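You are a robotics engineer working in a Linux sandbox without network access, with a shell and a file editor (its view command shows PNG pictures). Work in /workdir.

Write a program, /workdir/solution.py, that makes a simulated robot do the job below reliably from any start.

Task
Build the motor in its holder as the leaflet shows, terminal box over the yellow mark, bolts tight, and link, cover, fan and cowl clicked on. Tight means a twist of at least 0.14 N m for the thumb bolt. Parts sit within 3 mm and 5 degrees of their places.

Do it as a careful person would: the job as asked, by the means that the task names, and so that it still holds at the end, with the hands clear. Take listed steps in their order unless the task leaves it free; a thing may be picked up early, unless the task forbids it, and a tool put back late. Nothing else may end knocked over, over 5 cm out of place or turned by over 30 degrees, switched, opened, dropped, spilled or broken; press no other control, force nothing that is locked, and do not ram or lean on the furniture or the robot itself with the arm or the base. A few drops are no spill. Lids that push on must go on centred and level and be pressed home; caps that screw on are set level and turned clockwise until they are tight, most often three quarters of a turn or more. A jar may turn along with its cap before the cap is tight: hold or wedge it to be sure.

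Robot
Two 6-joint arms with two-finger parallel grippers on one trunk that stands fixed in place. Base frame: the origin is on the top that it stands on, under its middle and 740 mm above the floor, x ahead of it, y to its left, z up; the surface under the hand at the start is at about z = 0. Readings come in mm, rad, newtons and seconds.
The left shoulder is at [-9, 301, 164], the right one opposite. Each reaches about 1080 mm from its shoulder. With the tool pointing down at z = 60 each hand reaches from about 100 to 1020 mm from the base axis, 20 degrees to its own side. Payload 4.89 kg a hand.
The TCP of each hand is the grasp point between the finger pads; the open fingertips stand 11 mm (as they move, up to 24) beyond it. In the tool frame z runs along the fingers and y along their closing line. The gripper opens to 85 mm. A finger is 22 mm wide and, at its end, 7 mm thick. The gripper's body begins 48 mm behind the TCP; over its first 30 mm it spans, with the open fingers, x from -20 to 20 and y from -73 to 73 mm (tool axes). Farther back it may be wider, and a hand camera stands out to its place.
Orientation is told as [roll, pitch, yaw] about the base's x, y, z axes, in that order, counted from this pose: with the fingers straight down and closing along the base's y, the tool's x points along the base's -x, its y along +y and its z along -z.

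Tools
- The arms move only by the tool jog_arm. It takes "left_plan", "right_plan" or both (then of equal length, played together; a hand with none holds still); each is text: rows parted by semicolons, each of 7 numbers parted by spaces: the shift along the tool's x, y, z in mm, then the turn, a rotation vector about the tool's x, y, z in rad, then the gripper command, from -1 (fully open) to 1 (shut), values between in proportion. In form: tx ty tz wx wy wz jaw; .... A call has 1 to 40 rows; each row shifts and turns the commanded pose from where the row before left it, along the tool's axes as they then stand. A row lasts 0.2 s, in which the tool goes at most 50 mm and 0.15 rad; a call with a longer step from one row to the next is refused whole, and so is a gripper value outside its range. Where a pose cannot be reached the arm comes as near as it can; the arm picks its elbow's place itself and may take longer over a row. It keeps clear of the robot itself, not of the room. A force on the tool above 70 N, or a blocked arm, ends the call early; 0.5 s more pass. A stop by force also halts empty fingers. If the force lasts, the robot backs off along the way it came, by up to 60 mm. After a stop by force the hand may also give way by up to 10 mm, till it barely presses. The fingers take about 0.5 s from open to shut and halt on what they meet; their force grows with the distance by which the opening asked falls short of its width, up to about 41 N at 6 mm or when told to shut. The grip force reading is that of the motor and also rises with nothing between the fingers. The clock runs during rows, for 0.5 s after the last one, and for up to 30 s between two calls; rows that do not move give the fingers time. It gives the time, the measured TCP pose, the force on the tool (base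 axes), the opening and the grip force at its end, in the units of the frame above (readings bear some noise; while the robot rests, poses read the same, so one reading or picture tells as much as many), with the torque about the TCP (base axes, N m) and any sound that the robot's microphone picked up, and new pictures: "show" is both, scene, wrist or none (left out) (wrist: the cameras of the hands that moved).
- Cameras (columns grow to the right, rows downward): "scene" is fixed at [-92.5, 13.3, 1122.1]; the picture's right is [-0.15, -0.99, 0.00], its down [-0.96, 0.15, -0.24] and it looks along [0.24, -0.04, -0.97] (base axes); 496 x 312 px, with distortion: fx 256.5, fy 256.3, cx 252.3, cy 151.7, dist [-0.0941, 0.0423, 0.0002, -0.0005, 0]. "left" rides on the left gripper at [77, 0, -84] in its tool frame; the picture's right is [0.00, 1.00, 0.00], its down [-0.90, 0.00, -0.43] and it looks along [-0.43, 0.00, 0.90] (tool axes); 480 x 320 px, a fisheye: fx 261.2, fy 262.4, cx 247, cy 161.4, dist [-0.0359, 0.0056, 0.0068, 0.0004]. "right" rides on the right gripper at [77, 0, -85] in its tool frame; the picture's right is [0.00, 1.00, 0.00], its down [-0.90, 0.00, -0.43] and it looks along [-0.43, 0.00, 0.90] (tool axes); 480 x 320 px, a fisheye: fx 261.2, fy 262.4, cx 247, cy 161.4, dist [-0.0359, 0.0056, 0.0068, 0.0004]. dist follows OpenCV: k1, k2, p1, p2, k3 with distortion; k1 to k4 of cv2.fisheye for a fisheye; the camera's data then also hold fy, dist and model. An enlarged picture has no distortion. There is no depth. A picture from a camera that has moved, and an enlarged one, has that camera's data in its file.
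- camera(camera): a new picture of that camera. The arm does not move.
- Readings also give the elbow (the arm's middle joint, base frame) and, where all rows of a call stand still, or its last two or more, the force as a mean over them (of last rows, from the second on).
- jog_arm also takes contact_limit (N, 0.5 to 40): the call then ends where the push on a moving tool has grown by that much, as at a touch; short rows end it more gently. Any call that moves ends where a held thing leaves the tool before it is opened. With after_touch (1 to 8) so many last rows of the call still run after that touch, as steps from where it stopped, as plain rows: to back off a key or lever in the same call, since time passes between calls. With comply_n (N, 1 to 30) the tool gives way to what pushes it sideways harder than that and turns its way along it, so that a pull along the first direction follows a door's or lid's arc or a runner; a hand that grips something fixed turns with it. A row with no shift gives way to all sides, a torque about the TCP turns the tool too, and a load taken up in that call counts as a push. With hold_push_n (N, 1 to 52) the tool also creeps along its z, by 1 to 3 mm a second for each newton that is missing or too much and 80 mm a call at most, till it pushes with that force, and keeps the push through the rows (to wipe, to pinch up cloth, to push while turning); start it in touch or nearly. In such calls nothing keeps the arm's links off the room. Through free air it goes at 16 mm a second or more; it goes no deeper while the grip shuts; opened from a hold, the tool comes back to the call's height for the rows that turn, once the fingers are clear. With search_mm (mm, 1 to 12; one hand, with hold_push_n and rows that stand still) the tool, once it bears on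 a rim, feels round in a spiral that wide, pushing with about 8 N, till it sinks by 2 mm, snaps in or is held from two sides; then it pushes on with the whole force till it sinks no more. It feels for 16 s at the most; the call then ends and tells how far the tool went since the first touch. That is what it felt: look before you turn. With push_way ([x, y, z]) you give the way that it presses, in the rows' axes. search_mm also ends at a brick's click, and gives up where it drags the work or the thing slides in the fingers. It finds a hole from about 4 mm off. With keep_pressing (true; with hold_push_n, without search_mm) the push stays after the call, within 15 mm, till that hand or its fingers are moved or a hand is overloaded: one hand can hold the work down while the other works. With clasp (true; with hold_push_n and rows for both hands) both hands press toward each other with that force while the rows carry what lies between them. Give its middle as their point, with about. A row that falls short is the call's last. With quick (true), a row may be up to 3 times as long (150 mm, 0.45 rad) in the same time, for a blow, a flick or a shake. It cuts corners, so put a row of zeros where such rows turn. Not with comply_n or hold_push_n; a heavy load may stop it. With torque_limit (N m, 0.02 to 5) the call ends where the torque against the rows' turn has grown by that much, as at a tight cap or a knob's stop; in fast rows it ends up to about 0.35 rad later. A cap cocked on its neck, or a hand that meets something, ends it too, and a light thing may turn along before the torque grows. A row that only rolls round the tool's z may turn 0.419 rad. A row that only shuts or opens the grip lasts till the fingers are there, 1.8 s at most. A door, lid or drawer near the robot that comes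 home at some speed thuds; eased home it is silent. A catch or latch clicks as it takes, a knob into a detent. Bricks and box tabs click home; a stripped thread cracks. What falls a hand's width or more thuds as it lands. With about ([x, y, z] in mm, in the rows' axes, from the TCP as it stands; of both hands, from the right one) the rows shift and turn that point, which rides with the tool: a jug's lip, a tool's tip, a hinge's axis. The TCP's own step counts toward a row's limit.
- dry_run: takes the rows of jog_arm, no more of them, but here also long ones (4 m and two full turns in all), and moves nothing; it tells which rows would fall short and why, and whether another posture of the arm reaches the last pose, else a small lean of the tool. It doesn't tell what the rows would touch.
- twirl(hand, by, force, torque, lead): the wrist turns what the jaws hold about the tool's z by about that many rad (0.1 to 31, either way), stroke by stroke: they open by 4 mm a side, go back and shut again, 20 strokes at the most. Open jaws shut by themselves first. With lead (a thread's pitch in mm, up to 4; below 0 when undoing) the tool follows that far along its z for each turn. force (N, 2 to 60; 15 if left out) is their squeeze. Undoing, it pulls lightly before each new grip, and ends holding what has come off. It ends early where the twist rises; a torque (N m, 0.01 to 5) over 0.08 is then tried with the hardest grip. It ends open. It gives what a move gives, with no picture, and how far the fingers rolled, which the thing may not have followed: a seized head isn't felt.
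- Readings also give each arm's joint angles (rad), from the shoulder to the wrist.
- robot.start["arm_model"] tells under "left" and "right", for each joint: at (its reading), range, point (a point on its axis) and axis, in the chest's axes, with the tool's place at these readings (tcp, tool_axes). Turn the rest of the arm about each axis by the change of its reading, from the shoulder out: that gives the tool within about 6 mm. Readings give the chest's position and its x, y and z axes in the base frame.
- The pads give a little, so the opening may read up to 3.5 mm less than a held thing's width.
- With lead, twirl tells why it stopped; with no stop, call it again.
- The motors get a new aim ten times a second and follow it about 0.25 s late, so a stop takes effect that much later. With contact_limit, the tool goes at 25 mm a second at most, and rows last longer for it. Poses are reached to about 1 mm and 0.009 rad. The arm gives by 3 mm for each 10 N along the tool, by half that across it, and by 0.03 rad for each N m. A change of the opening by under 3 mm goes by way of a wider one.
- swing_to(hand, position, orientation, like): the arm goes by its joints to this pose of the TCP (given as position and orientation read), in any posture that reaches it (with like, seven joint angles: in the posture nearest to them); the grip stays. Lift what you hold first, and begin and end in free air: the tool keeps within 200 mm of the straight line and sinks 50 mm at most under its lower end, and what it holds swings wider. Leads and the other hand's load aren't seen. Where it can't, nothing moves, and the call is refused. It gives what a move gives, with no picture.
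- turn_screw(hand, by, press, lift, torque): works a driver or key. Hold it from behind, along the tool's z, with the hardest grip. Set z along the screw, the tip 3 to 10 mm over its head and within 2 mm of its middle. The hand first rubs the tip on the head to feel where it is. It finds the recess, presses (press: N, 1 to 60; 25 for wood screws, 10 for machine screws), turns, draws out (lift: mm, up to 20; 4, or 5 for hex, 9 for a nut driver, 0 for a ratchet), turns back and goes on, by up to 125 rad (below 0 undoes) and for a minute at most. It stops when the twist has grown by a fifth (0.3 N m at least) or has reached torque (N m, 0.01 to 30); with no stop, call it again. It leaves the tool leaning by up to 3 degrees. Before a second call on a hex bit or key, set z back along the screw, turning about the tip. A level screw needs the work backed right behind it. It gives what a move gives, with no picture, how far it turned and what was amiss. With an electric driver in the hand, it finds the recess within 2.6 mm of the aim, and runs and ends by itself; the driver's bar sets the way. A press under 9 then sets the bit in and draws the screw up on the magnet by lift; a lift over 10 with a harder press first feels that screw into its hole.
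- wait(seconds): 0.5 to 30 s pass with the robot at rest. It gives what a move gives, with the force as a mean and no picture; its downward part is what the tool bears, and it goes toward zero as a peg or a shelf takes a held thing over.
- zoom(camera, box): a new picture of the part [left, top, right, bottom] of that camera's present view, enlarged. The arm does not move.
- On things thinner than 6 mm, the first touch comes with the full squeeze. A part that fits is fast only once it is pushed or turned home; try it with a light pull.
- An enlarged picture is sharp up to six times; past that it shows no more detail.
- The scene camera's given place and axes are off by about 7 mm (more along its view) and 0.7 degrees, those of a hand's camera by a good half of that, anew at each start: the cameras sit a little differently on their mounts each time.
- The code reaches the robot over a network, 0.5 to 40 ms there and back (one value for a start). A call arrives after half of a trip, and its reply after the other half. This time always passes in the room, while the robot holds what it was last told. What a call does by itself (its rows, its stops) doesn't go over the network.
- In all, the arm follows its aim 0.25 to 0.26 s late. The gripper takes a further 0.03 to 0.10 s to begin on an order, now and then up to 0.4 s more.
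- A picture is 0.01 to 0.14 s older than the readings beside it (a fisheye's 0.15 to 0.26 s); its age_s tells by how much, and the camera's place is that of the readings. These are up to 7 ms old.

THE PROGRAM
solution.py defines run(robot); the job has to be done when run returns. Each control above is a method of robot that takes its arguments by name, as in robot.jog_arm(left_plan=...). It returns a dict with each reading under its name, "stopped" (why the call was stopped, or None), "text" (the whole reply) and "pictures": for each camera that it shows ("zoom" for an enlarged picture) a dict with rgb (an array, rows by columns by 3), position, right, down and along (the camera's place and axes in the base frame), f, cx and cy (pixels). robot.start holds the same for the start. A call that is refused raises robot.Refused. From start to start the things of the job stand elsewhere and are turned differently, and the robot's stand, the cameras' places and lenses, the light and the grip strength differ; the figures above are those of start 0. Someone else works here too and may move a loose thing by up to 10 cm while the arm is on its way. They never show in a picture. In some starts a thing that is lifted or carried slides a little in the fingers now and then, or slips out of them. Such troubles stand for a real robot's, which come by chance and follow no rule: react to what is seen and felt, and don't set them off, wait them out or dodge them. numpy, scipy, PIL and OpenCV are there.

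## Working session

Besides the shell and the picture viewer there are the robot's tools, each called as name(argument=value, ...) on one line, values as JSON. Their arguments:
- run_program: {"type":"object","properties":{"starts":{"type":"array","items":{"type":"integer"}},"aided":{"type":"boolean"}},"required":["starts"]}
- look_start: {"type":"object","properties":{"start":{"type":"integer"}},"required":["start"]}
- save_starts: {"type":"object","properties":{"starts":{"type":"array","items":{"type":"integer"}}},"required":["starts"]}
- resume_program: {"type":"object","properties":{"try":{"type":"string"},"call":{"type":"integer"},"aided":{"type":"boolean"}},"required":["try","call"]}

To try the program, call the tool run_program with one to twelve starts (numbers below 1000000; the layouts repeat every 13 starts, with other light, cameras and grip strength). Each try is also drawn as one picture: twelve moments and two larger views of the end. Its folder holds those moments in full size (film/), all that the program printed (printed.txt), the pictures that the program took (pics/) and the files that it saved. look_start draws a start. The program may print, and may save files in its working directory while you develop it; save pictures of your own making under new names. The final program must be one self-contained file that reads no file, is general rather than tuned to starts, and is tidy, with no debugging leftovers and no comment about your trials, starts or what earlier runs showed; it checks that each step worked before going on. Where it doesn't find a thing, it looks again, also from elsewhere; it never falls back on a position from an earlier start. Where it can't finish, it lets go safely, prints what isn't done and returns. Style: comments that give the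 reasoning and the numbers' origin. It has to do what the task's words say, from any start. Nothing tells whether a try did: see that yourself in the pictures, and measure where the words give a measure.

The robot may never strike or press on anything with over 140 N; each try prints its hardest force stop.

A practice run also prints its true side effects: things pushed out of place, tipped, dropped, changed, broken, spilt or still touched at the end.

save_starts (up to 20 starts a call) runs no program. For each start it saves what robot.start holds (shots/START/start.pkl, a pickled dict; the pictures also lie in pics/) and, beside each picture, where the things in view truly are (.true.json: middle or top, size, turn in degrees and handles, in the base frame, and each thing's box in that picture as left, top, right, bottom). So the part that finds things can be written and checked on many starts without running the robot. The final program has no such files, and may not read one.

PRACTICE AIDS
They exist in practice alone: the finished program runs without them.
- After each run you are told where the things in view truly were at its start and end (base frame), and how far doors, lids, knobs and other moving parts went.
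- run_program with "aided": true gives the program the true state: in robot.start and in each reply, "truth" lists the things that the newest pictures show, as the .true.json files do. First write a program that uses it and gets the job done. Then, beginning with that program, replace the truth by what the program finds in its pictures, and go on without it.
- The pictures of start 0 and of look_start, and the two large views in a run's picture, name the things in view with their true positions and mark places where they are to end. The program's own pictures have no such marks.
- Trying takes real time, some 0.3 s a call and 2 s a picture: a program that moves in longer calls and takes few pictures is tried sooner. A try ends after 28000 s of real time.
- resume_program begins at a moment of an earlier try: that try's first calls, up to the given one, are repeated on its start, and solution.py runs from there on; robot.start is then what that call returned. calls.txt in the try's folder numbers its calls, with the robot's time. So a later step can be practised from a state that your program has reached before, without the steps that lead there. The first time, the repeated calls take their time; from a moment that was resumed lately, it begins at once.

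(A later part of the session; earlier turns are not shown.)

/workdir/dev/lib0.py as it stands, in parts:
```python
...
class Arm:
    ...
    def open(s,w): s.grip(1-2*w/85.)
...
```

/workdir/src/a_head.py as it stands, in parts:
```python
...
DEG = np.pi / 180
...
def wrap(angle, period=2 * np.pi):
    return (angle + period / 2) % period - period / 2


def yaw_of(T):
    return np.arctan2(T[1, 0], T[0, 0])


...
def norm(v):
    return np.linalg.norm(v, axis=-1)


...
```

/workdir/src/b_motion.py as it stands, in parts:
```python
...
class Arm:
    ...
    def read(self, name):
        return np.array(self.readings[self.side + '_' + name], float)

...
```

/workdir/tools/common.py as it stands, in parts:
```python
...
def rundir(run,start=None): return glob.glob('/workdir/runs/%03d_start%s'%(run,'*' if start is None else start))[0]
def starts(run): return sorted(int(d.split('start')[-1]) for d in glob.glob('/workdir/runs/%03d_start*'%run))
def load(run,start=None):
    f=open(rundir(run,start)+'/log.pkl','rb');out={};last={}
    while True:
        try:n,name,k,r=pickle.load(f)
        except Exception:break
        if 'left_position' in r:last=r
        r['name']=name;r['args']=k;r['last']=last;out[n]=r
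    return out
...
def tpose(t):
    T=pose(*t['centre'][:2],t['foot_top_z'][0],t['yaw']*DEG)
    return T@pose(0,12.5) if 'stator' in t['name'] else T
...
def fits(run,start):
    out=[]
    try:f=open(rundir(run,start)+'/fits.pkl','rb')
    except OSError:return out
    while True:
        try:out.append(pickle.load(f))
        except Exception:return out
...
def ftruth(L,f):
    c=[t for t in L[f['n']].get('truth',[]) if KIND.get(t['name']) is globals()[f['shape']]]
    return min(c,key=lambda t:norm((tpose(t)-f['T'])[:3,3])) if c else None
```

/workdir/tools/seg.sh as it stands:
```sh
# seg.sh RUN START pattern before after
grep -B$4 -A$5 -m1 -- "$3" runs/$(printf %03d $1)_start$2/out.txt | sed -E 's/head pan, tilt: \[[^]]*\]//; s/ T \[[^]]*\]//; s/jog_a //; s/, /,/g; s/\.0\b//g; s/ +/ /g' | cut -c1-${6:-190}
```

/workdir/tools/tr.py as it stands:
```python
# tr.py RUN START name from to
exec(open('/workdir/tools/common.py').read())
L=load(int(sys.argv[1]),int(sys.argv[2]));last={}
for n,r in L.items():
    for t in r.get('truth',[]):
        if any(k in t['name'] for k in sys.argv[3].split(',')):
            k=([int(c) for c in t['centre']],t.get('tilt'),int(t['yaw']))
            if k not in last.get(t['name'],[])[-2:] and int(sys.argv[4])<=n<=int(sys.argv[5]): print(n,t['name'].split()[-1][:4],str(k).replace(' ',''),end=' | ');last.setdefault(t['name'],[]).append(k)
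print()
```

```bash
cd /workdir; export OMP_NUM_THREADS=1 OPENBLAS_NUM_THREADS=1; cat > tmp/t2.py <<'E'
exec(open('/workdir/tools/common.py').read())
for run in 32,33,34:
  for s in starts(run):
    F=fits(run,s);L=load(run,s);o=[]
    st=[f for f in F if f['why']=='sight_fitted' and f['part']=='stator']
    if not st: continue
    st=st[-1];t=ftruth(L,st)
    o.append('stator est %.1f true %.1f xy err %s|'%(wrap(yaw_of(st['T'])+90*DEG)/DEG,t['yaw']+90,(st['T']-tpose(t))[:2,3].round(1)))
    for f in F:
        if f['why']=='sight_fitted' and f['part']=='rear shield':
            t=ftruth(L,f);u=[u for u in L[f['n']]['truth'] if 'stator' in u['name']][0]
            o.append('rear est %.1f true %.1f (stator now %.1f) aside %.1f sh %.2f z %.0f;'%(wrap(yaw_of(f['T'])/DEG+90,180),wrap(t['yaw']+90,180),u['yaw']+90,norm((f['T']-st['T'])[:2,3]),f['share'],t['centre'][2]))
    print(run,s,' '.join(o),'BAD' if 'rear shield: it does not sit' in open(rundir(run,s)+'/out.txt').read() else '')
E
timeout 550 python tmp/t2.py
```

```text
32 46 stator est -0.3 true -1.0 xy err [ 0.5 -0.4]| rear est -0.6 true -2.0 (stator now 0.0) aside 0.5 sh 0.76 z 98; 
32 47 stator est -0.4 true 0.0 xy err [-0.1 -0.7]| rear est 0.0 true 0.0 (stator now 0.0) aside 1.9 sh 0.76 z 98; 
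32 48 stator est 0.6 true 1.0 xy err [ 0.3 -0.7]| rear est 0.4 true 0.0 (stator now 0.0) aside 1.0 sh 0.71 z 98; 
32 49 stator est -0.4 true -1.0 xy err [-0.2 -0. ]| rear est -0.4 true 0.0 (stator now 0.0) aside 0.4 sh 0.79 z 98; 
32 50 stator est -180.0 true 180.0 xy err [0.  0.6]| rear est -0.5 true -1.0 (stator now 180.0) aside 0.7 sh 0.77 z 98; 
32 51 stator est 0.7 true 0.0 xy err [0.3 0.9]| rear est 0.6 true 1.0 (stator now 0.0) aside 0.9 sh 0.82 z 98; 
32 52 stator est 0.2 true 0.0 xy err [-0.2  0.2]| rear est -2.3 true -1.0 (stator now 0.0) aside 0.7 sh 0.71 z 98; rear est 0.3 true 1.0 (stator now 0.0) aside 0.7 sh 0.65 z 98; BAD
32 53 stator est 0.4 true 0.0 xy err [ 0.  -0.7]| rear est -2.1 true -2.0 (stator now 0.0) aside 1.0 sh 0.74 z 98; rear est 0.6 true 0.0 (stator now 0.0) aside 1.5 sh 0.74 z 98; BAD
32 54 stator est 0.7 true 1.0 xy err [-0.  -0.1]| rear est 1.3 true 2.0 (stator now 0.0) aside 0.8 sh 0.73 z 98; 
32 55 stator est 0.9 true 1.0 xy err [ 0.3 -0.2]| rear est 1.3 true 1.0 (stator now 0.0) aside 0.6 sh 0.73 z 98; 
32 56 stator est 0.1 true 0.0 xy err [-0.2 -0.3]| rear est -0.4 true -1.0 (stator now -1.0) aside 1.5 sh 0.73 z 98; 
32 57 stator est 0.1 true 0.0 xy err [ 0.1 -0.1]| rear est 2.7 true 2.0 (stator now 0.0) aside 0.4 sh 0.66 z 98; rear est 0.4 true 0.0 (stator now 0.0) aside 1.8 sh 0.74 z 98; BAD
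33 26 stator est 0.5 true 1.0 xy err [-0.4 -0.1]| rear est 0.1 true 0.0 (stator now 0.0) aside 0.8 sh 0.76 z 98; 
33 29 stator est 0.7 true 1.0 xy err [-0.7 -0.6]| rear est 1.3 true 2.0 (stator now 0.0) aside 1.4 sh 0.66 z 98; 
33 30 stator est -1.6 true -1.0 xy err [0.6 0.6]| rear est -1.3 true -1.0 (stator now -1.0) aside 1.7 sh 0.80 z 98; 
33 35 stator est -0.6 true 0.0 xy err [-0.  -0.4]| rear est -0.7 true -1.0 (stator now 0.0) aside 0.8 sh 0.82 z 98; 
33 38 stator est 0.2 true 0.0 xy err [0.2 0.4]| rear est -0.2 true -1.0 (stator now 0.0) aside 0.7 sh 0.82 z 98; 
33 39 stator est -0.0 true 0.0 xy err [-0.2 -0.1]| rear est 0.2 true 1.0 (stator now 0.0) aside 0.6 sh 0.75 z 98; 
33 40 stator est -0.3 true 0.0 xy err [-0.1 -0.2]| rear est 0.0 true 0.0 (stator now 0.0) aside 0.7 sh 0.81 z 98; 
33 41 stator est 0.7 true 0.0 xy err [-0.2  0.6]| rear est 3.2 true 3.0 (stator now 0.0) aside 1.2 sh 0.69 z 98; rear est 0.5 true 1.0 (stator now 0.0) aside 0.4 sh 0.74 z 98; BAD
33 42 stator est 0.2 true 0.0 xy err [ 0.4 -0.3]| rear est 0.5 true 1.0 (stator now 0.0) aside 0.6 sh 0.76 z 98; 
33 43 stator est 0.2 true 0.0 xy err [-0.3 -1. ]| rear est 0.5 true 1.0 (stator now 0.0) aside 0.8 sh 0.68 z 98; 
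33 44 stator est -0.1 true 0.0 xy err [ 0.3 -0.5]| rear est -0.4 true -1.0 (stator now -1.0) aside 1.1 sh 0.84 z 98; 
33 45 stator est 0.2 true 0.0 xy err [ 0.1 -0.3]| rear est 2.4 true 2.0 (stator now 0.0) aside 0.6 sh 0.69 z 99; BAD
34 26 stator est 0.1 true 0.0 xy err [-0.3 -0.2]| rear est -0.5 true -1.0 (stator now 0.0) aside 1.0 sh 0.77 z 98; 
34 29 stator est 0.1 true 0.0 xy err [-0.3 -0. ]| rear est 0.5 true 1.0 (stator now 0.0) aside 0.7 sh 0.69 z 98; 
34 30 stator est -0.0 true 0.0 xy err [ 0.2 -0.1]| rear est 0.5 true 1.0 (stator now 0.0) aside 0.7 sh 0.72 z 98; 
34 35 stator est 0.1 true 0.0 xy err [-0.4 -0.8]| rear est 0.6 true 1.0 (stator now 1.0) aside 3.1 sh 0.67 z 98; BAD
34 38 stator est 0.1 true 0.0 xy err [-0.   0.3]| rear est 0.0 true 0.0 (stator now 0.0) aside 0.5 sh 0.82 z 98; 
34 39 stator est 0.8 true 1.0 xy err [ 0.4 -0.1]| rear est 0.5 true 0.0 (stator now 0.0) aside 0.6 sh 0.73 z 98; 
34 40 stator est 0.1 true 0.0 xy err [ 0.  -0.1]| rear est 0.8 true 1.0 (stator now 0.0) aside 0.2 sh 0.72 z 98; 
34 41 stator est 0.2 true 0.0 xy err [-0.4 -0.8]| rear est 0.1 true 0.0 (stator now 0.0) aside 0.3 sh 0.69 z 98; 
34 42 stator est 0.1 true 0.0 xy err [0.1 0.3]| rear est 0.2 true 1.0 (stator now 0.0) aside 0.4 sh 0.72 z 98; 
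34 43 stator est 0.9 true 1.0 xy err [-0.6  0.2]| 
34 44 stator est -0.0 true 0.0 xy err [ 0.2 -0.3]| rear est -0.4 true -1.0 (stator now -1.0) aside 0.2 sh 0.83 z 98; 
34 45 stator est 0.2 true 0.0 xy err [ 0.1 -0.2]| rear est -0.3 true -1.0 (stator now 0.0) aside 0.3 sh 0.81 z 98; 
```

```bash
cd /workdir; for a in "32 52" "32 53" "32 57" "33 41" "33 45"; do echo "== $a"; bash tools/seg.sh $a "rear shield: it does not sit" 15 0 135 | grep -v -E 'zoom|w 66|w 85|w 65' ; done
```

```text
== 32 52
 #252 344s r [73.2,-128.9,65.6] [0,-0.006,1.742] F [0.4,0.3,-0.5] w 55.3 32.7 
 #253 346s r [197.2,-28.9,169.7] [0.003,-0.002,2.098] F [0.1,0.3,-0.5] w 55.3 32.5 
 FIT #251 sight_slid REAR_SHIELD share 0.47 mid [ 72.7 -129.9 12.9] tilt 0.3 yaw 69 d [-0. 0. 0.] cpu 0
 FIT #254 sight_slid REAR_SHIELD share 0.51 mid [197.6 -29.6 155.7] tilt 0.2 yaw 90 d [0. 0. 9.9] cpu 0.5
 #255 348s r [196.9,-29.4,155.2] [0.003,-0.002,2.098] F [-0.9,0.1,-1.5] w 55.3 32.2 
 #256 349s r [198.4,-28.5,153.9] [-0.003,-0.004,2.098] F [0.3,-0.6,-1.4] w 55.3 32.2 
 #257 355s r [198.8,-29.2,112.4] [-0.003,-0.004,2.098] F [-0.5,-0.7,-0.4] w 55.3 32.7 {'contact_limit': 6} stopped in row 28 (right han
 #258 356s r [198.8,-29.2,112.4] [-0.003,-0.002,2.098] F [-1.4,-1.9,6.3] w 55.3 32.5 
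 #259 357s r [198.7,-29.1,112.9] [-0.001,-0.004,2.098] F [0.8,0,-1.1] w 55.3 31.9 
 FIT #263 sight_fitted REAR_SHIELD share 0.71 mid [198.9 -30.1 97.9] tilt 0.1 yaw 88 d [ 0.6 -0.5 -0. ] cpu 0.7
rear shield: it does not sit right
== 32 53
 #332 537s r [199.7,18.9,164.4] [0,-0.007,2.1] F [0.2,0.3,-1.6] w 55.1 43.1 
 FIT #330 sight_slid REAR_SHIELD share 0.51 mid [ 28.7 -140.8 12.3] tilt 0.3 yaw -86 d [-0.5 -0.3 -0.6] cpu 0.1
 FIT #333 sight_slid REAR_SHIELD share 0.67 mid [199.4 18.9 151.4] tilt 0.4 yaw -90 d [ 0.3 0.2 10. ] cpu 0.5
 #334 538s r [199,18.5,149.3] [0,-0.007,2.1] F [0,-1.2,-1.2] w 55.1 43.4 
 #335 540s r [199.5,19.6,152.7] [0.003,0.002,2.1] F [0.9,-0.3,-0.7] w 55.1 43.7 
 #336 541s r [197.6,19.2,153.2] [0.004,0.002,2.091] F [-0.1,0.4,-0.9] w 55.1 43.5 
 #337 547s r [197.8,19.9,111] [0.005,0.002,2.091] F [0.8,0.4,0.5] w 55.1 44.3 {'contact_limit': 6} stopped in row 29 (right hand): the 
 #338 548s r [197.6,19.4,110.8] [0.005,0,2.091] F [1.9,-1.1,5.4] w 55.1 44 
 #339 549s r [197.8,19.4,111] [0.005,0.002,2.091] F [0.7,0.3,0.6] w 55.1 43.6 
 FIT #343 sight_fitted REAR_SHIELD share 0.74 mid [197.6 19.3 97.9] tilt 0 yaw -92 d [-1. -0.2 0. ] cpu 0.7
rear shield: it does not sit right
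== 32 57
 #358 545s l [199.7,-29.7,168.9] [0.005,0,-2.093] F [-0.5,0.8,-0.7] w 55.3 32.7 
 FIT #356 sight_slid REAR_SHIELD share 0.39 mid [ 35.7 -197.7 13.6] tilt 0.6 yaw -78 d [-0. -0. 0.7] cpu 0.1
 FIT #359 sight_slid REAR_SHIELD share 0.47 mid [199.6 -30. 154.6] tilt 0.4 yaw -89 d [-0. -0. 9.9] cpu 0.6
 #360 546s l [199.1,-29.1,154.1] [0.005,-0.002,-2.093] F [-0.3,0.3,-1.4] w 55.3 32.7 
 #361 548s l [198.7,-30,154.9] [-0.001,-0.004,-2.093] F [-0.3,-0.3,-0.7] w 55.3 32.9 
 #362 549s l [198.3,-31.3,154.8] [-0.001,-0.004,-2.093] F [0.1,0.1,-1.6] w 55.3 32.9 
 #363 555s l [197.9,-30.6,115.7] [-0.003,-0.004,-2.093] F [0.4,0.2,-0.8] w 54.9 32.3 {'contact_limit': 6} stopped in row 27 (left hand)
 #364 556s l [197.2,-30.8,114.7] [-0.003,-0.004,-2.093] F [0.8,2.8,2] w 54.9 32.5 
 #365 556s l [196.7,-30.4,115] [0,-0.002,-2.093] F [2.4,0.5,-0.8] w 54.9 32.5 
 FIT #369 sight_fitted REAR_SHIELD share 0.66 mid [198.2 -30.8 97.9] tilt 0 yaw -87 d [-0.3 0.4 -0. ] cpu 0.7
rear shield: it does not sit right
== 33 41
 #265 468s r [200.6,-27.4,168.7] [-0.002,0.206,1.059] F [0.9,0.5,-1.2] w 55.2 24.6 
 FIT #263 sight_slid REAR_SHIELD share 0.68 mid [ 27.3 -183.3 12.2] tilt 0.1 yaw 67 d [ 0.2 -0.2 -0.7] cpu 0.1
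 FIT #266 sight_slid REAR_SHIELD share 0.75 mid [199.1 -30.7 152.3] tilt 0.2 yaw 91 d [-0. -0. 9.9] cpu 0.6
 FIT #263 sight_slid REAR_SHIELD share 0.66 mid [ 27.1 -183.4 12.6] tilt 0 yaw 67 d [ 0. -0.3 -0.3] cpu 0.1
 FIT #266 sight_slid REAR_SHIELD share 0.74 mid [199.1 -30.8 152.6] tilt 0.3 yaw 91 d [-0.4 -0.8 9.9] cpu 4.1
 #267 474s r [200.6,-27.6,155.8] [0,0.206,1.059] F [-0.7,1.1,-0.8] w 55.2 25 
 #268 480s r [199.4,-27.9,114.3] [-0.002,0.206,1.059] F [-0.6,-0.1,0.3] w 55.2 24.1 {'contact_limit': 6} | stopped in row 27 (right han
 #269 481s r [199.5,-27.9,113] [-0.002,0.206,1.058] F [-1.4,-0.3,5.5] w 55.2 24.7 
 #270 482s r [199.6,-28.2,113] [-0.002,0.206,1.059] F [0.5,-0.1,0.3] w 55.2 24.3 
 FIT #274 sight_fitted REAR_SHIELD share 0.69 mid [198. -31.6 97.9] tilt 0 yaw 93 d [-0.3 -1.2 -0. ] cpu 0.7
rear shield: it does not sit right
== 33 45
 FIT #258 sight_slid REAR_SHIELD share 0.78 mid [200.4 19.2 152.2] tilt 0.1 yaw 91 d [ 0. 0. 10.] cpu 0.5
 FIT #255 sight_slid REAR_SHIELD share 0.64 mid [ 13.5 -172.6 12.7] tilt 0.3 yaw 77 d [ 0. -0.3 -0.2] cpu 0
 FIT #258 sight_slid REAR_SHIELD share 0.77 mid [200.4 19.2 152. ] tilt 0.3 yaw 91 d [-0.2 -0.4 9.5] cpu 3.7
 #259 380s r [202.3,22.9,154.6] [-0.002,0.206,1.047] F [0.2,0,-0.5] w 54.7 35.5 
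 #260 382s r [199.5,22.7,154.5] [-0.002,0.206,1.047] F [0.4,0.3,-0.3] w 54.7 36.2 
 #261 383s r [200.2,22.8,154.6] [0.002,0.218,1.047] F [0.6,-0.2,-0.7] w 54.7 35.6 
 #262 384s r [200.1,23.8,155] [-0.002,0.206,1.047] F [0.4,-0.6,-1.2] w 54.7 35.9 
 #263 390s r [199,23,114.4] [-0.002,0.206,1.047] F [-0.4,-0.5,-0.7] w 54.7 35.5 {'contact_limit': 6} stopped in row 28 (right hand): th
 #264 391s r [199.2,22.5,114.2] [0.002,0.208,1.049] F [-0.8,-0.7,6.5] w 54.7 35.6 
 #265 392s r [199.1,22.5,114.3] [0,0.208,1.047] F [-0.1,0,1.3] w 54.7 35.6 
 FIT #269 sight_fitted REAR_SHIELD share 0.69 mid [198.1 20.4 97.9] tilt 0.1 yaw 92 d [-0.5 -0.5 -0. ] cpu 0.6
rear shield: it does not sit right
```

```bash
cd /workdir; export OMP_NUM_THREADS=1 OPENBLAS_NUM_THREADS=1; for a in "32 52 240 264" "32 53 320 344" "32 57 345 370" "33 41 252 275" "33 45 244 270"; do set -- $a; python tools/tr.py $1 $2 rear $3 $4 | sed -E 's/shie \(\[[-0-9]+,[-0-9]+,/z/g'; grep "sight_loose REAR" runs/0$1_start$2/out.txt | head -1; done; python - <<'E'
exec(open('/workdir/tools/common.py').read())
for run,s in (32,52),(32,53),(32,57),(33,41),(33,45):
    print(run,s,[(f['why'][6:],round(yaw_of(f['T'])/DEG,1),round(f['share'],2)) for f in fits(run,s) if f['part']=='rear shield'][:6])
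E
```

```text
240 z13],0,-110) | 250 z13],0,-111) | 252 z52],0,-111) | 253 z156],0,-90) | 255 z141],0,-90) | 256 z140],0,-90) | 257 z98],2,-91) | 259 z99],2,-91) | 260 z98],0,-91) | 
  FIT #245 sight_loose REAR_SHIELD share 0.69 mid [  73.9 -129.6   12.9] tilt 0.0 yaw 70 d [ 0.1  0.4 -0. ] cpu 0.5
320 z13],0,-86) | 329 z13],0,-87) | 331 z53],0,-87) | 332 z152],0,-91) | 334 z137],0,-91) | 335 z140],0,-91) | 336 z140],0,-91) | 337 z98],0,-91) | 340 z98],0,-92) | 
  FIT #324 sight_loose REAR_SHIELD share 0.69 mid [  29.  -140.5   12.9] tilt 0.0 yaw -85 d [-1.  -0.5 -0. ] cpu 0.6
347 z13],0,-78) | 355 z13],0,-78) | 357 z52],0,-78) | 358 z154],0,-90) | 360 z139],0,-90) | 361 z140],1,-90) | 362 z139],0,-90) | 363 z100],0,-89) | 364 z99],1,-89) | 365 z100],1,-89) | 366 z98],0,-88) | 
  FIT #347 sight_loose REAR_SHIELD share 0.59 mid [  36.5 -198.1   12.9] tilt 0.0 yaw -78 d [ 0.2  3.2 -0. ] cpu 0.5
252 z13],0,-113) | 262 z13],0,-112) | 264 z53],0,-112) | 265 z153],0,-89) | 267 z140],0,-89) | 268 z98],2,-88) | 269 z98],0,-88) | 270 z98],0,-87) | 
  FIT #258 sight_loose REAR_SHIELD share 0.68 mid [  27.  -182.9   12.9] tilt 0.0 yaw 67 d [-1.8  0.8 -0. ] cpu 0.6
244 z13],0,-104) | 254 z13],0,-103) | 256 z54],0,-103) | 257 z153],0,-89) | 259 z139],0,-89) | 260 z139],0,-89) | 261 z139],1,-89) | 262 z140],0,-89) | 263 z100],4,-89) | 264 z100],4,-88) | 265 z100],4,-89) | 266 z99],3,-88) | 
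  FIT #249 sight_loose REAR_SHIELD share 0.72 mid [  12.5 -171.4   12.9] tilt 0.0 yaw 76 d [-1.2 -0.2 -0. ] cpu 0.6
32 52 [('loose', np.float64(69.8), np.float64(0.69)), ('slid', np.float64(69.3), np.float64(0.47)), ('slid', np.float64(89.7), np.float64(0.51)), ('fitted', np.float64(87.7), np.float64(0.71)), ('loose', np.float64(88.7), np.float64(0.77)), ('slid', np.float64(89.0), np.float64(0.67))]
32 53 [('loose', np.float64(-85.4), np.float64(0.69)), ('slid', np.float64(-86.0), np.float64(0.51)), ('slid', np.float64(-90.1), np.float64(0.67)), ('fitted', np.float64(-92.1), np.float64(0.74)), ('loose', np.float64(-91.2), np.float64(0.68)), ('slid', np.float64(-90.9), np.float64(0.65))]
32 57 [('loose', np.float64(-78.3), np.float64(0.59)), ('slid', np.float64(-77.6), np.float64(0.39)), ('slid', np.float64(-89.1), np.float64(0.47)), ('fitted', np.float64(-87.3), np.float64(0.66)), ('loose', np.float64(-88.0), np.float64(0.61)), ('slid', np.float64(-87.5), np.float64(0.6))]
33 41 [('loose', np.float64(66.9), np.float64(0.68)), ('slid', np.float64(67.3), np.float64(0.68)), ('slid', np.float64(91.0), np.float64(0.75)), ('slid', np.float64(67.2), np.float64(0.66)), ('slid', np.float64(91.0), np.float64(0.74)), ('fitted', np.float64(93.2), np.float64(0.69))]
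33 45 [('loose', np.float64(76.4), np.float64(0.72)), ('slid', np.float64(76.6), np.float64(0.66)), ('slid', np.float64(90.6), np.float64(0.78)), ('slid', np.float64(76.6), np.float64(0.64)), ('slid', np.float64(90.6), np.float64(0.77)), ('fitted', np.float64(92.4), np.float64(0.69))]
```

```bash
cd /workdir; export OMP_NUM_THREADS=1 OPENBLAS_NUM_THREADS=1; cat > tmp/t3.py <<'E'
exec(open('/workdir/tools/common.py').read())
R=collections.defaultdict(list)
for run in 32,33,34:
  for s in starts(run):
    F=fits(run,s);txt=open(rundir(run,s)+'/out.txt').read()
    for name in 'rear shield','stator','drive shield':
        ch=re.findall(r'CHOOSE %s (\w+) (\d+)  lean (\d+)'%name,txt)
        f=[f for f in F if f['part']==name]
        if 'TESTDROP '+name in txt or not ch or len(f)<4 or f[1]['why']!='sight_slid':continue
        fit=[g for g in f if g['why']=='sight_fitted'][0];y=[yaw_of(g['T'])/DEG for g in (f[0],f[1],f[2],fit)]
        R[name,int(ch[0][1])%180].append('%s%s %.1f/%.1f'%(ch[0][0][0],ch[0][2],wrap(y[1]-y[0],180),wrap(y[3]-y[2],180)))
for k in sorted(R):print(k,' '.join(R[k]))
E
timeout 550 python tmp/t3.py
```

```text
('drive shield', 0) r0 -0.0/-0.1 l0 0.0/-0.2 l0 0.1/0.4 l0 -0.1/0.1 l0 0.0/0.2 l0 -0.0/0.0 l0 -0.0/0.1 l0 0.0/-0.1 l0 0.1/-0.0 l0 -0.0/-0.0 l0 0.1/0.0
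('drive shield', 30) r0 -0.3/0.1 l0 -0.4/-0.0 l0 -0.5/0.5 l0 -0.3/0.1 l0 -0.4/0.4
('drive shield', 150) l0 0.3/-0.3 l0 0.0/-0.1 l0 0.3/0.1 l0 0.5/-0.1 l0 0.1/0.6 l0 0.4/-0.2 l0 0.4/-0.1 l0 0.1/0.2 l12 0.4/0.2 l0 0.0/0.4 l0 0.1/-0.0 l0 0.4/0.0 l0 0.2/0.4 l0 0.1/0.1 l12 0.7/0.1
('rear shield', 0) l0 -0.2/0.3
('rear shield', 30) r0 -0.3/-0.1 r0 -0.1/0.2 r0 -0.1/0.0 r0 -0.1/-0.1 r0 -0.5/-2.1 r0 -0.6/-2.0 r0 -0.2/-0.1 r0 -0.1/0.1 r0 -0.6/0.0 l0 -0.2/-0.1 r0 -0.2/-0.2 r0 -0.3/-0.0 r0 -0.2/0.1
('rear shield', 150) r0 0.4/-0.0 r0 0.1/-0.0 r12 0.5/0.1 l0 0.5/0.3 l0 0.7/1.9 l0 0.5/0.2 r12 -0.0/0.4 r0 0.1/0.1 r12 0.3/2.2 l0 0.2/0.0 r12 0.2/0.5 r12 0.2/1.9 l0 0.3/0.1 r12 0.3/-0.2 r0 0.2/0.5 l0 0.3/0.1
('stator', 0) r0 -0.1/0.6 r0 0.0/-0.4 l0 -0.1/0.1 l0 0.1/0.5 r0 -0.1/0.0 l0 -0.0/-0.1 r0 -0.1/-0.1 l0 0.1/0.5 r0 0.0/-0.0 r0 -0.0/0.0 r0 0.0/-0.2 l0 0.0/-0.1
('stator', 30) r0 -0.5/0.1 r0 0.0/-0.2 r0 -0.2/0.0 r0 -0.1/-0.3 r0 -0.1/-0.2 l0 -0.4/-0.1 r1 -0.2/-0.1
('stator', 150) r0 0.2/-0.1 l0 0.4/0.4 r0 0.3/-0.4 r0 0.3/-0.0 r0 0.2/-0.1 r0 0.2/-3.6 l0 0.2/0.1 r0 0.0/0.2 l0 0.2/-0.1 r0 -0.2/0.0 r0 0.3/-1.1 l0 0.0/0.3 r0 0.3/-2.8 l0 0.2/-0.4 l0 0.2/-0.0 r0 0.0/-0.1
```

```bash
cd /workdir; export OMP_NUM_THREADS=1 OPENBLAS_NUM_THREADS=1; grep -n -E "heard|^[a-z]|CHOOSE" runs/034_start26/out.txt | sed -E 's/\[[^]]*\]//g; s/ +/ /g; s/\{.*\}//; s/; the commanded.*//' | cut -c1-150 | sed -n 1,70p
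```

```text
58: CHOOSE drive shield left 0 lean 0 drop 0.0 cost 0 14 cpu 0.3
75:drive shield: let go for practice
104: CHOOSE drive shield left 45 OVER lean 1 drop 0.0 cost 11 8 cpu 0.1
138: CHOOSE drive shield right 150 lean 0 drop 0.0 cost 0 14 cpu 0.3
166:drive shield: fitted
169: CHOOSE first bearing right 60 lean 0 drop 3.5 cost 23 15 cpu 1.5
196:first bearing: fitted
199: CHOOSE stator right 150 lean 0 drop 0.0 cost 0 0 cpu 0.3
228:stator: fitted
235: CHOOSE link right 180 STAND lean 0 drop 0.0 cost 45 0 cpu 3.5
252: CHOOSE link right 90 lean 24 drop 0.0 cost 113 37 cpu 2.9
265: #215 373s jog_a r F T w 36.1 0.2 heard: thud
270:link: let go for practice
299:link: it was not found
332: CHOOSE link left 90 STAND lean 45 drop 0.0 cost 0 0 cpu 6.0
354: CHOOSE link left 270 lean 0 drop 0.0 cost 0 28 cpu 0.2
373: #306 572s jog_a l F T w 22.3 30.7  heard: snap | stopped in row 9 (left hand): the force on the tool changed by as much as was asked
381:link: fitted
387: CHOOSE cover right 90 lean 0 drop 0.0 cost 1 22 cpu 0.2
391:cover: it is not where it was seen
448: CHOOSE cover left 0 STAND lean 45 drop 0.0 cost 181 0 cpu 1.6
469: CHOOSE cover left 90 lean 0 drop 0.0 cost 0 22 cpu 0.2
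488: #405 778s jog_a l F T w 29.8 30.4 heard: pop
490: #407 783s jog_a l F T w 29.8 30.8  the left tool went since the first touch: | heard: snap | stopped in row 3 (left hand): it sank and bears agai
531:cover: it would not go in
551: CHOOSE cover right 270 lean 0 drop 0.0 cost 0 22 cpu 0.3
563: #463 934s jog_a r F T w 29.9 30.5 heard: pop
611: #495 1010s jog_a r F T w 29.9 30.8  heard: snap | stopped in row 25 (right hand): the force on the tool changed by as much as was asked
615:cover: it would not go in
635: CHOOSE cover left 270 lean 1 drop 0.0 cost 0 22 cpu 0.2
657: #532 1100s jog_a l F T w 29.8 31.1  the left tool went since the first touch: | heard: pop | stopped in row 3 (left hand): it sank and bears agai
666: #537 1107s jog_a l F T w 29.8 31.5  heard: snap | stopped in row 7 (left hand): the force on the tool changed by as much as was asked
669: #540 1112s jog_a l F T w 29.8 30.7  the left tool went since the first touch: | heard: snap | stopped in row 3 (left hand): it sank and bears aga
675:cover: fitted
678: CHOOSE rotor left 0 lean 0 drop 0.0 cost 0 37 cpu 1.5
704:rotor: fitted
707: CHOOSE sleeve left 0 lean 0 drop 4.0 cost 20 56 cpu 1.3
722: #580 1164s jog_a l F T w 29.4 0.0 heard: thud
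727:sleeve: let go for practice
757: CHOOSE sleeve left 90 lean 0 drop 4.0 cost 0 56 cpu 2.5
787:sleeve: fitted
793: CHOOSE second bearing right 90 lean 0 drop 2.0 cost 33 38 cpu 1.2
822:second bearing: fitted
825: CHOOSE rear shield right 30 lean 0 drop 0.0 cost 0 24 cpu 0.2
854:rear shield: fitted
857: CHOOSE first bolt right 90 lean 0 drop 0.0 cost 0 9 cpu 0.9
870: #697 1359s jog_a r F T w 34.3 0.1 heard: thud, thud
875:first bolt: let go for practice
892: CHOOSE first bolt right 0 lean 39 drop 7.8 cost 43 0 cpu 2.3
921:first bolt: fitted
924: CHOOSE second bolt right 270 lean 0 drop 0.0 cost 0 9 cpu 1.3
952:second bolt: fitted
1032:bolts: tight
1038: CHOOSE fan left 240 lean 0 drop 0.0 cost 0 21 cpu 1.1
1060: #861 1686s jog_a l F T w 14.1 30.9  the left tool went since the first touch: | heard: snap | stopped in row 3 (left hand): it sank and bears ag
1066:fan: fitted
1069: CHOOSE cowl left 240 lean 0 drop 0.0 cost 0 7 cpu 0.5
1092: #885 1718s jog_a l F T w 55.4 30.0  the left tool went since the first touch: | heard: snap | stopped in row 3 (left hand): it sank and bears ag
1098:cowl: fitted
1101:real time 3570 cpu 418
```

```bash
cd /workdir; export OMP_NUM_THREADS=1 OPENBLAS_NUM_THREADS=1; f() { sed -n "$1" runs/034_start26/out.txt | grep -v -E 'dry_run|zoom' | sed -E 's/ T \[[^]]*\]//; s/jog_a //; s/, /,/g; s/\.0\b//g; s/ +/ /g; s/\{.*\}//; s/: the force on.*//' | cut -c1-170; }; f 386,391p; f 447,494p; python tools/tr.py 34 26 link,cover 305 412
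```

```text
 CHOOSE cover right 90 lean 0 drop 0 cost 1 22 cpu 0.2
 #318 594s r [119.9,267.8,71.7] [0.002,-0.002,2.616] F [-0.4,0.7,0.5] w 42.2 0.1 
 FIT #319 sight_loose COVER share 0.11 mid [117.2 282.4 12.3] tilt 0 yaw 57 d [-4. 17.4 0. ] cpu 0.5
cover: it is not where it was seen
 CHOOSE cover left 0 STAND lean 45 drop 0 cost 181 0 cpu 1.6
 #373 725s l [71.1,287,70.6] [0.001,-0.78,0.957] F [-0.1,-0.7,0.7] w 35.6 0.1 
 FIT #374 sight_loose COVER share 0.52 mid [ 78.5 300. 12.4] tilt 0.5 yaw 56 d [-0.4 -0.5 -0. ] cpu 0.4
 #376 727s l [70.9,286.7,65.1] [0.002,-0.78,0.981] F [0.4,0,0.7] w 35.6 0 
 #377 728s l [68.8,285.1,66.9] [0.015,-0.787,0.97] F [1.2,0.2,0.1] w 35.6 0 
 #378 731s l [68.2,285.4,30.4] [0.015,-0.787,0.97] F [-0.7,0.4,-0.9] w 35.6 0  
 #379 732s l [68.3,285.4,30.4] [0.016,-0.787,0.979] F [0.08,-0.17,0.23] w 24.3 30.9 
 #381 734s l [67.7,286.2,70.7] [0.014,-0.784,0.977] F [-0.4,-0.1,-0.5] w 24.3 31.6 
 #382 742s l [244.2,26,140.1] [-0.003,-0.787,-2.346] F [0.3,-0.6,0.2] w 24.3 30.5 
 #383 744s l [267.3,132.7,79.2] [-0.002,-0.786,-2.345] F [0.5,0.9,-0.4] w 24.3 30.5 
 #384 745s l [267.7,132.6,66.1] [-0.002,-0.786,-2.345] F [-0.2,0.1,0.2] w 24.3 30.3 
 #385 746s l [268.3,133.3,65.9] [-0.002,-0.786,-2.345] F [0.1,1.1,-0.3] w 24.3 30.6 
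 #386 752s l [268.3,133.9,30.6] [-0.002,-0.787,-2.346] F [-1.1,-0.6,1.3] w 24.3 30.3  stopped in row 25 (left hand)
 #387 753s l [268.3,133.9,30.5] [-0.002,-0.787,-2.346] F [-0.14,0.11,0.16] w 34.2 0.1 
 #388 754s l [268.3,134.3,66.3] [-0.002,-0.786,-2.346] F [-0.8,0.8,-0.4] w 34.2 0.1 
 #389 755s l [268.3,134.3,66.2] [-0.002,-0.786,-2.346] F [0.26,-0.21,-0.21] w 85.2 0 
 CHOOSE cover left 90 lean 0 drop 0 cost 0 22 cpu 0.2
 #392 760s l [256.2,121.3,71.1] [-0.002,0.003,-0.775] F [0.7,-1.2,1] w 42.4 0 
 FIT #393 sight_loose COVER share 0.87 mid [255.5 121.3 12.2] tilt 0 yaw -134 d [-1.1 0.8 -0. ] cpu 0.4
 #395 761s l [255.1,121.7,67.1] [-0.002,0.003,-0.775] F [0.3,-0.8,0.1] w 42.4 0.1 
 #396 765s l [254.6,121.7,29.4] [-0.002,0.003,-0.775] F [-0.6,-0.2,0] w 42.4 0.1  
 #397 766s l [254.6,121.7,29.4] [-0.002,0.003,-0.775] F [-0.1,-0.02,-0.12] w 29.8 31.2 
 #399 767s l [255.5,121.5,69.2] [-0.002,0.003,-0.775] F [0,-0.3,-0.1] w 29.8 30.5 
 #400 770s l [154.5,-30.6,134.4] [0.003,0.005,0] F [0.7,0.3,0.1] w 29.8 30.4 
 FIT #398 sight_slid COVER share 0.63 mid [255.3 121.1 12.3] tilt 0.2 yaw -134 d [0.1 0.1 0.1] cpu 0
 FIT #401 sight_slid COVER share 0.66 mid [155.4 -29.9 117.6] tilt 0.3 yaw -90 d [-0. 0.6 10.3] cpu 0.1
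 FIT #398 sight_slid COVER share 0.85 mid [255.5 120.9 12.1] tilt 1.7 yaw -134 d [ 0.2 -0.1 -0.1] cpu 0
 FIT #401 sight_slid COVER share 0.88 mid [156.1 -30.5 116.6] tilt 1.9 yaw -90 d [ 0.1 -0.1 9.2] cpu 0.4
 #402 772s l [155.4,-31,119.7] [0.003,0.005,0] F [-0.1,-0.3,0.2] w 29.8 30.4 
 #403 773s l [154.9,-31.4,120.1] [0,-0.004,0] F [1,0.2,0.1] w 29.8 30.8 
 #404 776s l [154.3,-32.2,102.1] [0,-0.004,0] F [0,-0.6,1.7] w 29.8 30.8  stopped in row 15 (left hand)
 #405 778s l [154.4,-32.8,101.1] [0.005,-0.007,0.002] F [-3.1,2.1,15.4] w 29.8 30.4 heard: pop
 #406 779s l [153.9,-32.7,102.1] [0,-0.004,0] F [0.8,-0.2,3.1] w 29.8 31.1 
 #407 783s l [154.5,-31.2,94.9] [0.002,-0.007,0.005] F [-0.74,0.29,7.99] w 29.8 30.8  the left tool went since the first touch: [0.9,1.7,-7] | heard: snap | stopped in ro
 #408 785s l [153.9,-30.7,134.2] [0.002,-0.007,0.005] F [-0.1,-0.5,-2.7] w 29.8 30.8 
 #409 786s l [155.1,-31,134.6] [-0.007,0,0.005] F [0.5,0.6,-3.2] w 29.8 30.7 
 FIT #398 sight_slid COVER share 0.63 mid [255.3 121.1 12.3] tilt 0.2 yaw -134 d [0.1 0.1 0.1] cpu 0
305 link ([157,-31,87],3,-90) | 305 cove ([123,265,13],0,-126) | 306 link ([157,-31,77],3,-90) | 307 link ([156,-31,77],3,-90) | 308 link ([156,-31,77],2,-90) | 309 link ([156,-31,77],0,-90) | 318 cove ([79,301,13],0,-125) | 379 cove ([78,301,13],0,-124) | 381 cove ([78,301,53],0,-124) | 382 cove ([231,13,122],0,45) | 383 cove ([254,120,61],0,45) | 384 cove ([255,120,48],0,45) | 385 cove ([256,121,48],0,45) | 386 cove ([255,121,13],0,45) | 387 cove ([256,121,13],0,45) | 399 cove ([256,121,52],0,45) | 400 cove ([156,-31,118],0,90) | 402 cove ([157,-31,103],0,90) | 403 cove ([156,-32,104],0,90) | 404 cove ([156,-32,86],0,90) | 405 link ([155,-31,76],2,-90) | 405 cove ([156,-33,85],1,90) | 406 cove ([155,-33,85],0,90) | 407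 link ([156,-31,77],1,-90) | 407 cove ([156,-31,78],1,90) | 408 link ([156,-31,116],1,-90) | 408 cove ([155,-31,118],1,90) | 409 link ([157,-32,116],1,-90) | 409 cove ([156,-31,118],1,90) | 411 cove ([156,-30,104],1,90) | 412 cove ([156,-31,103],1,90) | 
```

```bash
cd /workdir; export OMP_NUM_THREADS=1 OPENBLAS_NUM_THREADS=1; grep -c "heard:.*pop" runs/0[23]*/out.txt | grep -v ":0"; cat > tmp/t4.py <<'E'
exec(open('/workdir/tools/common.py').read())
# first touch of every insertion: true offset and what followed
R=collections.defaultdict(list)
Z={'link':77,'cover':79,'fan':115,'cowl':117,'rear shield':98}
for run in 32,33,34:
  for s in starts(run):
    F=fits(run,s);L=load(run,s);seen=set()
    for f in F:
        if f['why']=='sight_slid' and f['part'] in Z: seen.add((f['part'],f['n']))
    for name in Z:
        ns=sorted(n for p,n in seen if p==name)
        if len(ns)<2:continue
        n=ns[1]
        while 'contact_limit' not in L[n]['args']:n+=1
        T=lambda n,k:([t for t in L[n].get('truth',[]) if t['name'].endswith(k)]+[None])[0]
        t=T(n,name);m=n+1;ev='S' if 'snap' in str(L[n].get('heard')) else '-'
        while L[m]['name']=='jog_arm' and m<n+4:
            h=str(L[m].get('heard'));ev+=('f' if 'search_mm' in L[m]['args'] else '')+('S' if 'snap' in h else 'P' if 'pop' in h else '-');m+=1
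        e=T(max(k for k in L if T(k,name)),name)
        if t:R[name].append('%d:%d(%d,%d,%d)%s'%(run,s,*(np.array(T(n-1,name)['centre'])-e['centre'])[:2],t['centre'][2]-Z[name],ev.rstrip('-')))
for k in R:print(k,' '.join(x.split(':')[1] for x in R[k]))
E
timeout 550 python tmp/t4.py
```

```text
runs/023_start0/out.txt:1
runs/027_start35/out.txt:1
runs/031_start39/out.txt:1
runs/034_start26/out.txt:3
runs/034_start35/out.txt:1
link 46(0,0,0)S 47(0,0,0)S 48(-1,0,0)S 49(0,1,0)S 50(1,-1,0)S 51(1,1,4)-S 52(0,0,0)S 53(2,0,6)--S 54(1,-1,0)S 55(0,0,0)S 56(-1,0,0)S 57(0,0,4)-S 26(0,1,0)S 29(0,0,0)S 30(0,2,0)S 35(1,1,6)-S 38(1,0,0)S 39(1,0,0)S 40(0,-1,0)S 41(0,-1,0)S 42(-1,0,0)S 43(0,1,0)S 44(0,-1,0)S 45(1,0,4)-S 26(0,-1,0)S 29(0,-1,0)S 30(0,0,0)S 35(1,0,0)S 38(1,0,0)S 39(0,0,0)S 40(1,0,5)-S 41(-1,-1,0)S 42(1,0,0)S 43(1,0,0)S 44(0,-1,0)S 45(0,0,4)-S
cover 46(0,0,0)S 47(1,-2,0)S 48(1,1,21)---f 49(0,1,0)S 50(1,-1,0)S 51(0,0,0)S 52(0,0,6)-S 53(0,0,5)-S 54(0,-1,0)S 55(-1,-1,0)S 56(0,-1,0)S 57(0,1,6)-S 26(0,-1,6)---fS 29(0,-1,5)-S 30(0,0,6)-S 35(-1,2,6)-S 38(0,1,6)---fS 39(0,-1,6)-S 40(-1,-2,0)S 41(0,-1,0)S 42(0,1,6)-S 43(0,1,0)S 44(2,-1,22)---f 45(1,1,0)S 26(-1,-1,7)-P-fS 29(0,-1,0)S 30(-1,1,0)S 35(1,1,6)-S 38(1,-1,6)---fS 39(-1,-1,0)S 40(0,-2,7)-S 41(0,-1,0)S 42(0,0,-1)S 43(0,1,20)---fS 44(3,0,22)---f 45(0,1,5)-S
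fan 46(0,0,0)S 47(0,0,15)---fS 48(1,0,15)---fS 49(0,0,0)S 50(0,0,0)S 51(0,0,4)-S 52(-1,-1,0)S 53(0,0,0)S 54(0,0,14)---fS 55(0,0,0)S 56(0,0,15)---fS 57(-1,-1,4)---fS 26(2,-1,0)S 29(0,0,0)S 30(0,1,0)S 35(0,0,4)---fS 38(1,0,0)S 39(0,0,0)S 40(-1,-1,15)---fS 41(0,0,0)S 42(0,0,0)S 43(0,0,3)-S 44(0,0,4)-S 45(1,0,0)S 26(0,-1,15)---fS 29(0,0,15)---fS 30(0,0,0)S 38(0,-1,0)S 39(0,-1,0)S 41(0,-1,0)S 42(1,0,0)S 44(-1,0,0)S 45(-1,0,0)S
cowl 46(0,-1,3)-S 47(-1,1,0)S 48(0,0,5)-S 49(0,0,0)S 50(1,0,5)---fS 51(1,-1,0)S 52(0,-1,4)-S 53(-1,-1,5)-S 54(0,-1,5)-S 55(0,-1,5)---fS 56(0,1,0)S 57(-1,-1,16)---fS 26(1,0,0)S 29(0,0,0)S 30(-1,0,0)S 35(0,0,5)-S 38(0,0,0)S 39(0,0,0)S 40(-1,-1,0)S 41(1,1,0)S 42(0,0,0)S 43(0,0,0)S 44(0,1,0)S 45(0,-1,0)S 26(0,-1,6)---fS 29(1,0,4)-S 30(0,0,0)S 38(0,-1,4)-S 39(0,1,0)S 41(0,0,0)S 42(-1,0,0)S 44(0,-1,5)---fS 45(0,1,0)S
rear shield 46(0,1,0) 47(0,-1,1) 48(-1,1,0) 49(0,1,0) 50(0,0,0) 51(0,2,0) 52(0,2,0) 53(-1,0,0) 54(0,0,0) 55(-1,-2,0) 56(2,-1,0) 57(-1,-2,2) 26(0,0,0) 29(0,-2,1) 30(0,0,0) 35(0,1,0) 38(1,1,0) 39(0,-1,0) 40(0,0,0) 41(1,0,0) 42(0,0,0) 43(2,0,0) 44(0,0,1) 45(1,1,2) 26(-1,0,0) 29(0,-1,0) 30(0,0,0) 35(-6,9,1)---fP 38(0,0,0) 39(0,0,0) 40(0,0,0) 41(0,1,0) 42(-1,-1,0) 44(0,-2,0) 45(0,1,0)
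```

```bash
cd /workdir; export OMP_NUM_THREADS=1 OPENBLAS_NUM_THREADS=1; f() { sed -n "$1" runs/034_start26/out.txt | grep -v -E 'dry_run|zoom|FIT' | sed -E 's/ T \[[^]]*\]//; s/jog_a //; s/, /,/g; s/\.0\b//g; s/ +/ /g; s/\{.*\}//; s/: the force on.*//; s/\] \[[^]]*\] F/] F/; s/the (left|right) tool went since the first touch/went/; s/stopped in row.*hand\)//' | cut -c1-130; }; f 495,520p; echo ...; f 560,566p; echo ...; f 608,613p; echo ...; f 652,671p; python tools/tr.py 34 26 link,cover 412 430; python tools/tr.py 34 26 link,cover 460 466; python tools/tr.py 34 26 link,cover 494 497; python tools/tr.py 34 26 link,cover,stator 528 545; for a in "23 0" "27 35" "31 39"; do bash tools/seg.sh $a "heard:.*pop" 2 2 150; done
```

```text
 #411 788s l [155.1,-30.4,120.5] F [0.5,0,-2.1] w 29.8 31.3 
 #412 789s l [155,-31.3,119.5] F [0.4,-0.3,-2.4] w 29.8 30.3 
 #413 793s l [154.7,-31.3,95] F [-0.1,0.7,-2.9] w 29.8 30.9  
 #414 795s l [154.5,-31.5,94.8] F [-3.1,3.7,15.5] w 29.8 30.8 
 #415 796s l [155.5,-31.6,95] F [-0.1,0.7,-2.6] w 29.8 30.5 
 #416 813s l [153.1,-32.2,93.9] F [-0.38,0.48,5.2] w 29.8 30.5  went: [-2.4,-0.3,-0.9]
 #417 815s l [153.3,-32.2,130.8] F [-0.5,0.2,-3.2] w 29.8 31 
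 #418 816s l [155.2,-31.7,130.8] F [1.7,0.3,-3.2] w 29.8 31.1 
 #420 818s l [154.3,-31.2,116.7] F [0.4,0.7,-2.9] w 29.8 31.2 
 #421 819s l [155.4,-30.8,120.4] F [0.4,-0.1,-2.8] w 29.8 31 
 #422 823s l [155.7,-31.2,95.4] F [0.1,-0.1,-1.5] w 29.8 30.6  
 #423 825s l [155.4,-31.3,95] F [-2.5,4.2,15.2] w 29.8 30.8 
 #424 825s l [155.4,-31,95.1] F [3.4,-0.9,-0.9] w 29.8 30.7 
 #425 832s l [155.9,-30.2,95.1] F [0.14,0.16,5.23] w 29.8 30.9  went: [0.5,1,0] | : it sank and bears again,or is held from two si
 #426 834s l [156.1,-29.4,134.3] F [0.1,-0.6,-2.5] w 29.8 30.7 
 #427 835s l [155.3,-30.9,134.3] F [-0.1,-0.1,-3.2] w 29.8 30.9 
...
 #460 931s r [254.7,122.1,47.1] F [0,0.1,0] w 41.7 0  
 #461 932s r [254.6,122.2,47.2] F [-0.51,0.02,0.37] w 29.9 30.7 
 #463 934s r [254.1,122.7,88] F [-0.4,-0.3,0.1] w 29.9 30.5 heard: pop
 #464 936s r [155.7,-30.4,133.1] F [-0.5,0.2,0.8] w 29.9 30.6 
...
 #492 1003s r [253,121.7,97] F [-1.3,-0.4,-0.1] w 29.9 30.8 
 #493 1004s r [253.1,121.9,83.8] F [-0.1,0.1,0.8] w 29.9 30.8 
 #494 1005s r [254.3,121.4,83.2] F [0.8,0.6,-0.2] w 29.9 31.2 
 #495 1010s r [254.2,121.8,47] F [-0.4,-0.1,1] w 29.9 30.8  heard: snap | 
 #496 1011s r [254,121,46.7] F [-0.22,-0.02,0.19] w 39.8 0 
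 #497 1013s r [254.6,121.1,81.5] F [-0.8,0,0.2] w 39.8 0 
...
 #528 1086s l [155.7,-30.1,120.2] F [-0.5,0.6,-2.6] w 29.8 31.2 
 #529 1090s l [156.4,-30,95.7] F [0.7,0.2,-1.6] w 29.8 30.6  
 #530 1092s l [156.2,-30.2,95] F [-1,4.4,13] w 29.8 31 
 #531 1092s l [156.4,-30.2,95.2] F [0.2,-0.1,0.4] w 29.8 31.3 
 #532 1100s l [157.5,-29.2,96.3] F [-0.12,0.39,5.47] w 29.8 31.1  went: [1.3,0.9,1] | heard: pop | : it sank and bears again,or is
 #533 1102s l [156.8,-29.4,133.4] F [-0.8,0.9,0.4] w 29.8 30.8 
 #534 1103s l [156.7,-30.1,133.6] F [-0.9,0.4,-0.4] w 29.8 30.9 
 #536 1105s l [155.1,-32,120.2] F [-0.1,0.9,-1.5] w 29.8 31.1 
 #537 1107s l [155.1,-31.6,114.9] F [0,0.7,0.1] w 29.8 31.5  heard: snap | 
 #538 1108s l [155.1,-31.6,108.3] F [-0.4,0.9,0.1] w 29.8 31 
 #539 1109s l [155.8,-30.7,108.4] F [-0.4,-0.6,0.1] w 29.8 30.5 
 #540 1112s l [155.6,-30.6,94.6] F [-0.56,1.05,4.14] w 29.8 30.7  went: [-0.5,0,-1.2] | heard: snap | : it sank and bears again,or
 #541 1113s l [155.6,-30.6,94.5] F [0.24,-0.02,0.01] w 39.8 0 
 #542 1114s l [155.2,-30.1,133.9] F [-0.1,0,-0.9] w 39.8 0.1 
412 cove ([156,-31,103],1,90) | 413 cove ([156,-31,79],1,90) | 414 cove ([156,-32,78],1,90) | 415 cove ([157,-32,79],1,90) | 416 cove ([155,-32,78],5,89) | 417 cove ([155,-32,114],4,88) | 418 cove ([156,-32,114],1,90) | 420 cove ([155,-31,100],1,90) | 421 cove ([156,-31,104],0,90) | 422 cove ([156,-31,79],0,90) | 425 cove ([157,-30,79],0,89) | 426 cove ([157,-29,118],0,89) | 427 cove ([156,-31,118],0,90) | 429 cove ([255,121,62],0,45) | 430 cove ([256,121,49],0,45) | 
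460 cove ([254,122,31],0,46) | 461 cove ([255,122,31],0,45) | 463 cove ([254,123,71],0,45) | 464 cove ([156,-30,117],0,90) | 466 cove ([156,-30,105],0,89) | 
494 cove ([254,121,67],0,46) | 495 cove ([254,122,31],0,46) | 
528 stat ([184,-30,93],1,-90) | 528 cove ([156,-30,104],1,90) | 529 stat ([185,-30,68],0,-90) | 529 cove ([157,-30,79],1,90) | 530 cove ([156,-30,79],0,90) | 532 stat ([186,-29,68],0,-90) | 532 cove ([158,-29,80],0,90) | 533 cove ([157,-29,117],0,90) | 534 cove ([157,-30,117],0,90) | 535 link ([158,-29,78],0,-89) | 536 cove ([156,-32,104],2,90) | 537 stat ([186,-29,68],0,-89) | 537 link ([157,-30,77],0,-89) | 537 cove ([156,-32,99],2,90) | 538 cove ([156,-31,92],2,90) | 540 stat ([185,-30,68],2,-89) | 540 link ([156,-30,76],2,-89) | 540 cove ([156,-31,78],2,90) | 541 stat ([186,-30,68],0,-89) | 541 cove ([157,-30,79],0,90) | 
 #185 246s r [157.7,-29.8,116.4] [-0.011,0.038,3.131] F [-1.5,-1.2,14.3] w 30 40.6 
 #186 246s r [157.7,-30.6,116.8] [-0.009,0.033,3.133] F [0.4,-0.2,0.3] w 30 40.6 
 #187 251s r [154.3,-28.2,101.1] [0.019,0.038,3.135] F [-1.32,-0.82,8.16] w 30 40.3 {'hold_push_n': 20,'search_mm': 4,'push_way': [-0.0358936256942421
 #188 253s r [154.8,-29.1,136.1] [0.019,0.038,3.137] F [0.2,0.5,-0.2] w 30 40.3 
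 #189 254s r [158.1,-30.8,135.6] [-0.005,0.035,3.134] F [0,0.1,0.1] w 30 40.7 
 #349 692s l [122.7,-30.8,118.4] [0,0.794,-0.007] F [-3,2.5,20.8] w 30.1 44.6 
 #350 693s l [123.2,-30.7,119] [0,0.787,-0.009] F [-1.1,0.8,4.6] w 30.1 44.4 
 #351 706s l [105.7,-32.3,107.8] [0.026,0.866,0.042] F [-2.09,-0.09,8.87] w 30.1 44.9 {'hold_push_n': 20,'search_mm': 4,'push_way': [-0.70710678159423
 #352 708s l [105.5,-32.1,136.2] [0.026,0.866,0.043] F [-0.2,-0.1,-0.1] w 30.1 44.7 
 #353 714s l [209.5,99.3,78.8] [-0.024,-0.782,1.58] F [0.4,0.3,-0.2] w 30.1 44.7 
 FIT #219 sight_loose COVER share 0.57 mid [152.2 14.8 20. ] tilt 0.5 yaw 78 d [ 1.7 -1.1 -0. ] cpu 0.4
 #220 dry_run every row is in reach
 #221 365s l [136.6,16.1,66.7] [0.011,0.421,2.909] F [-22.7,7.3,10.8] w 42.9 2.4 heard: pop
 #222 366s l [136.8,17.7,64.3] [-0.004,0.42,2.904] F [-35.7,10.3,13.2] w 43.3 3.2 
 #223 368s l [137.2,17.9,63.6] [-0.004,0.418,2.904] F [-47.4,12.8,16.1] w 43.3 3.9 
```

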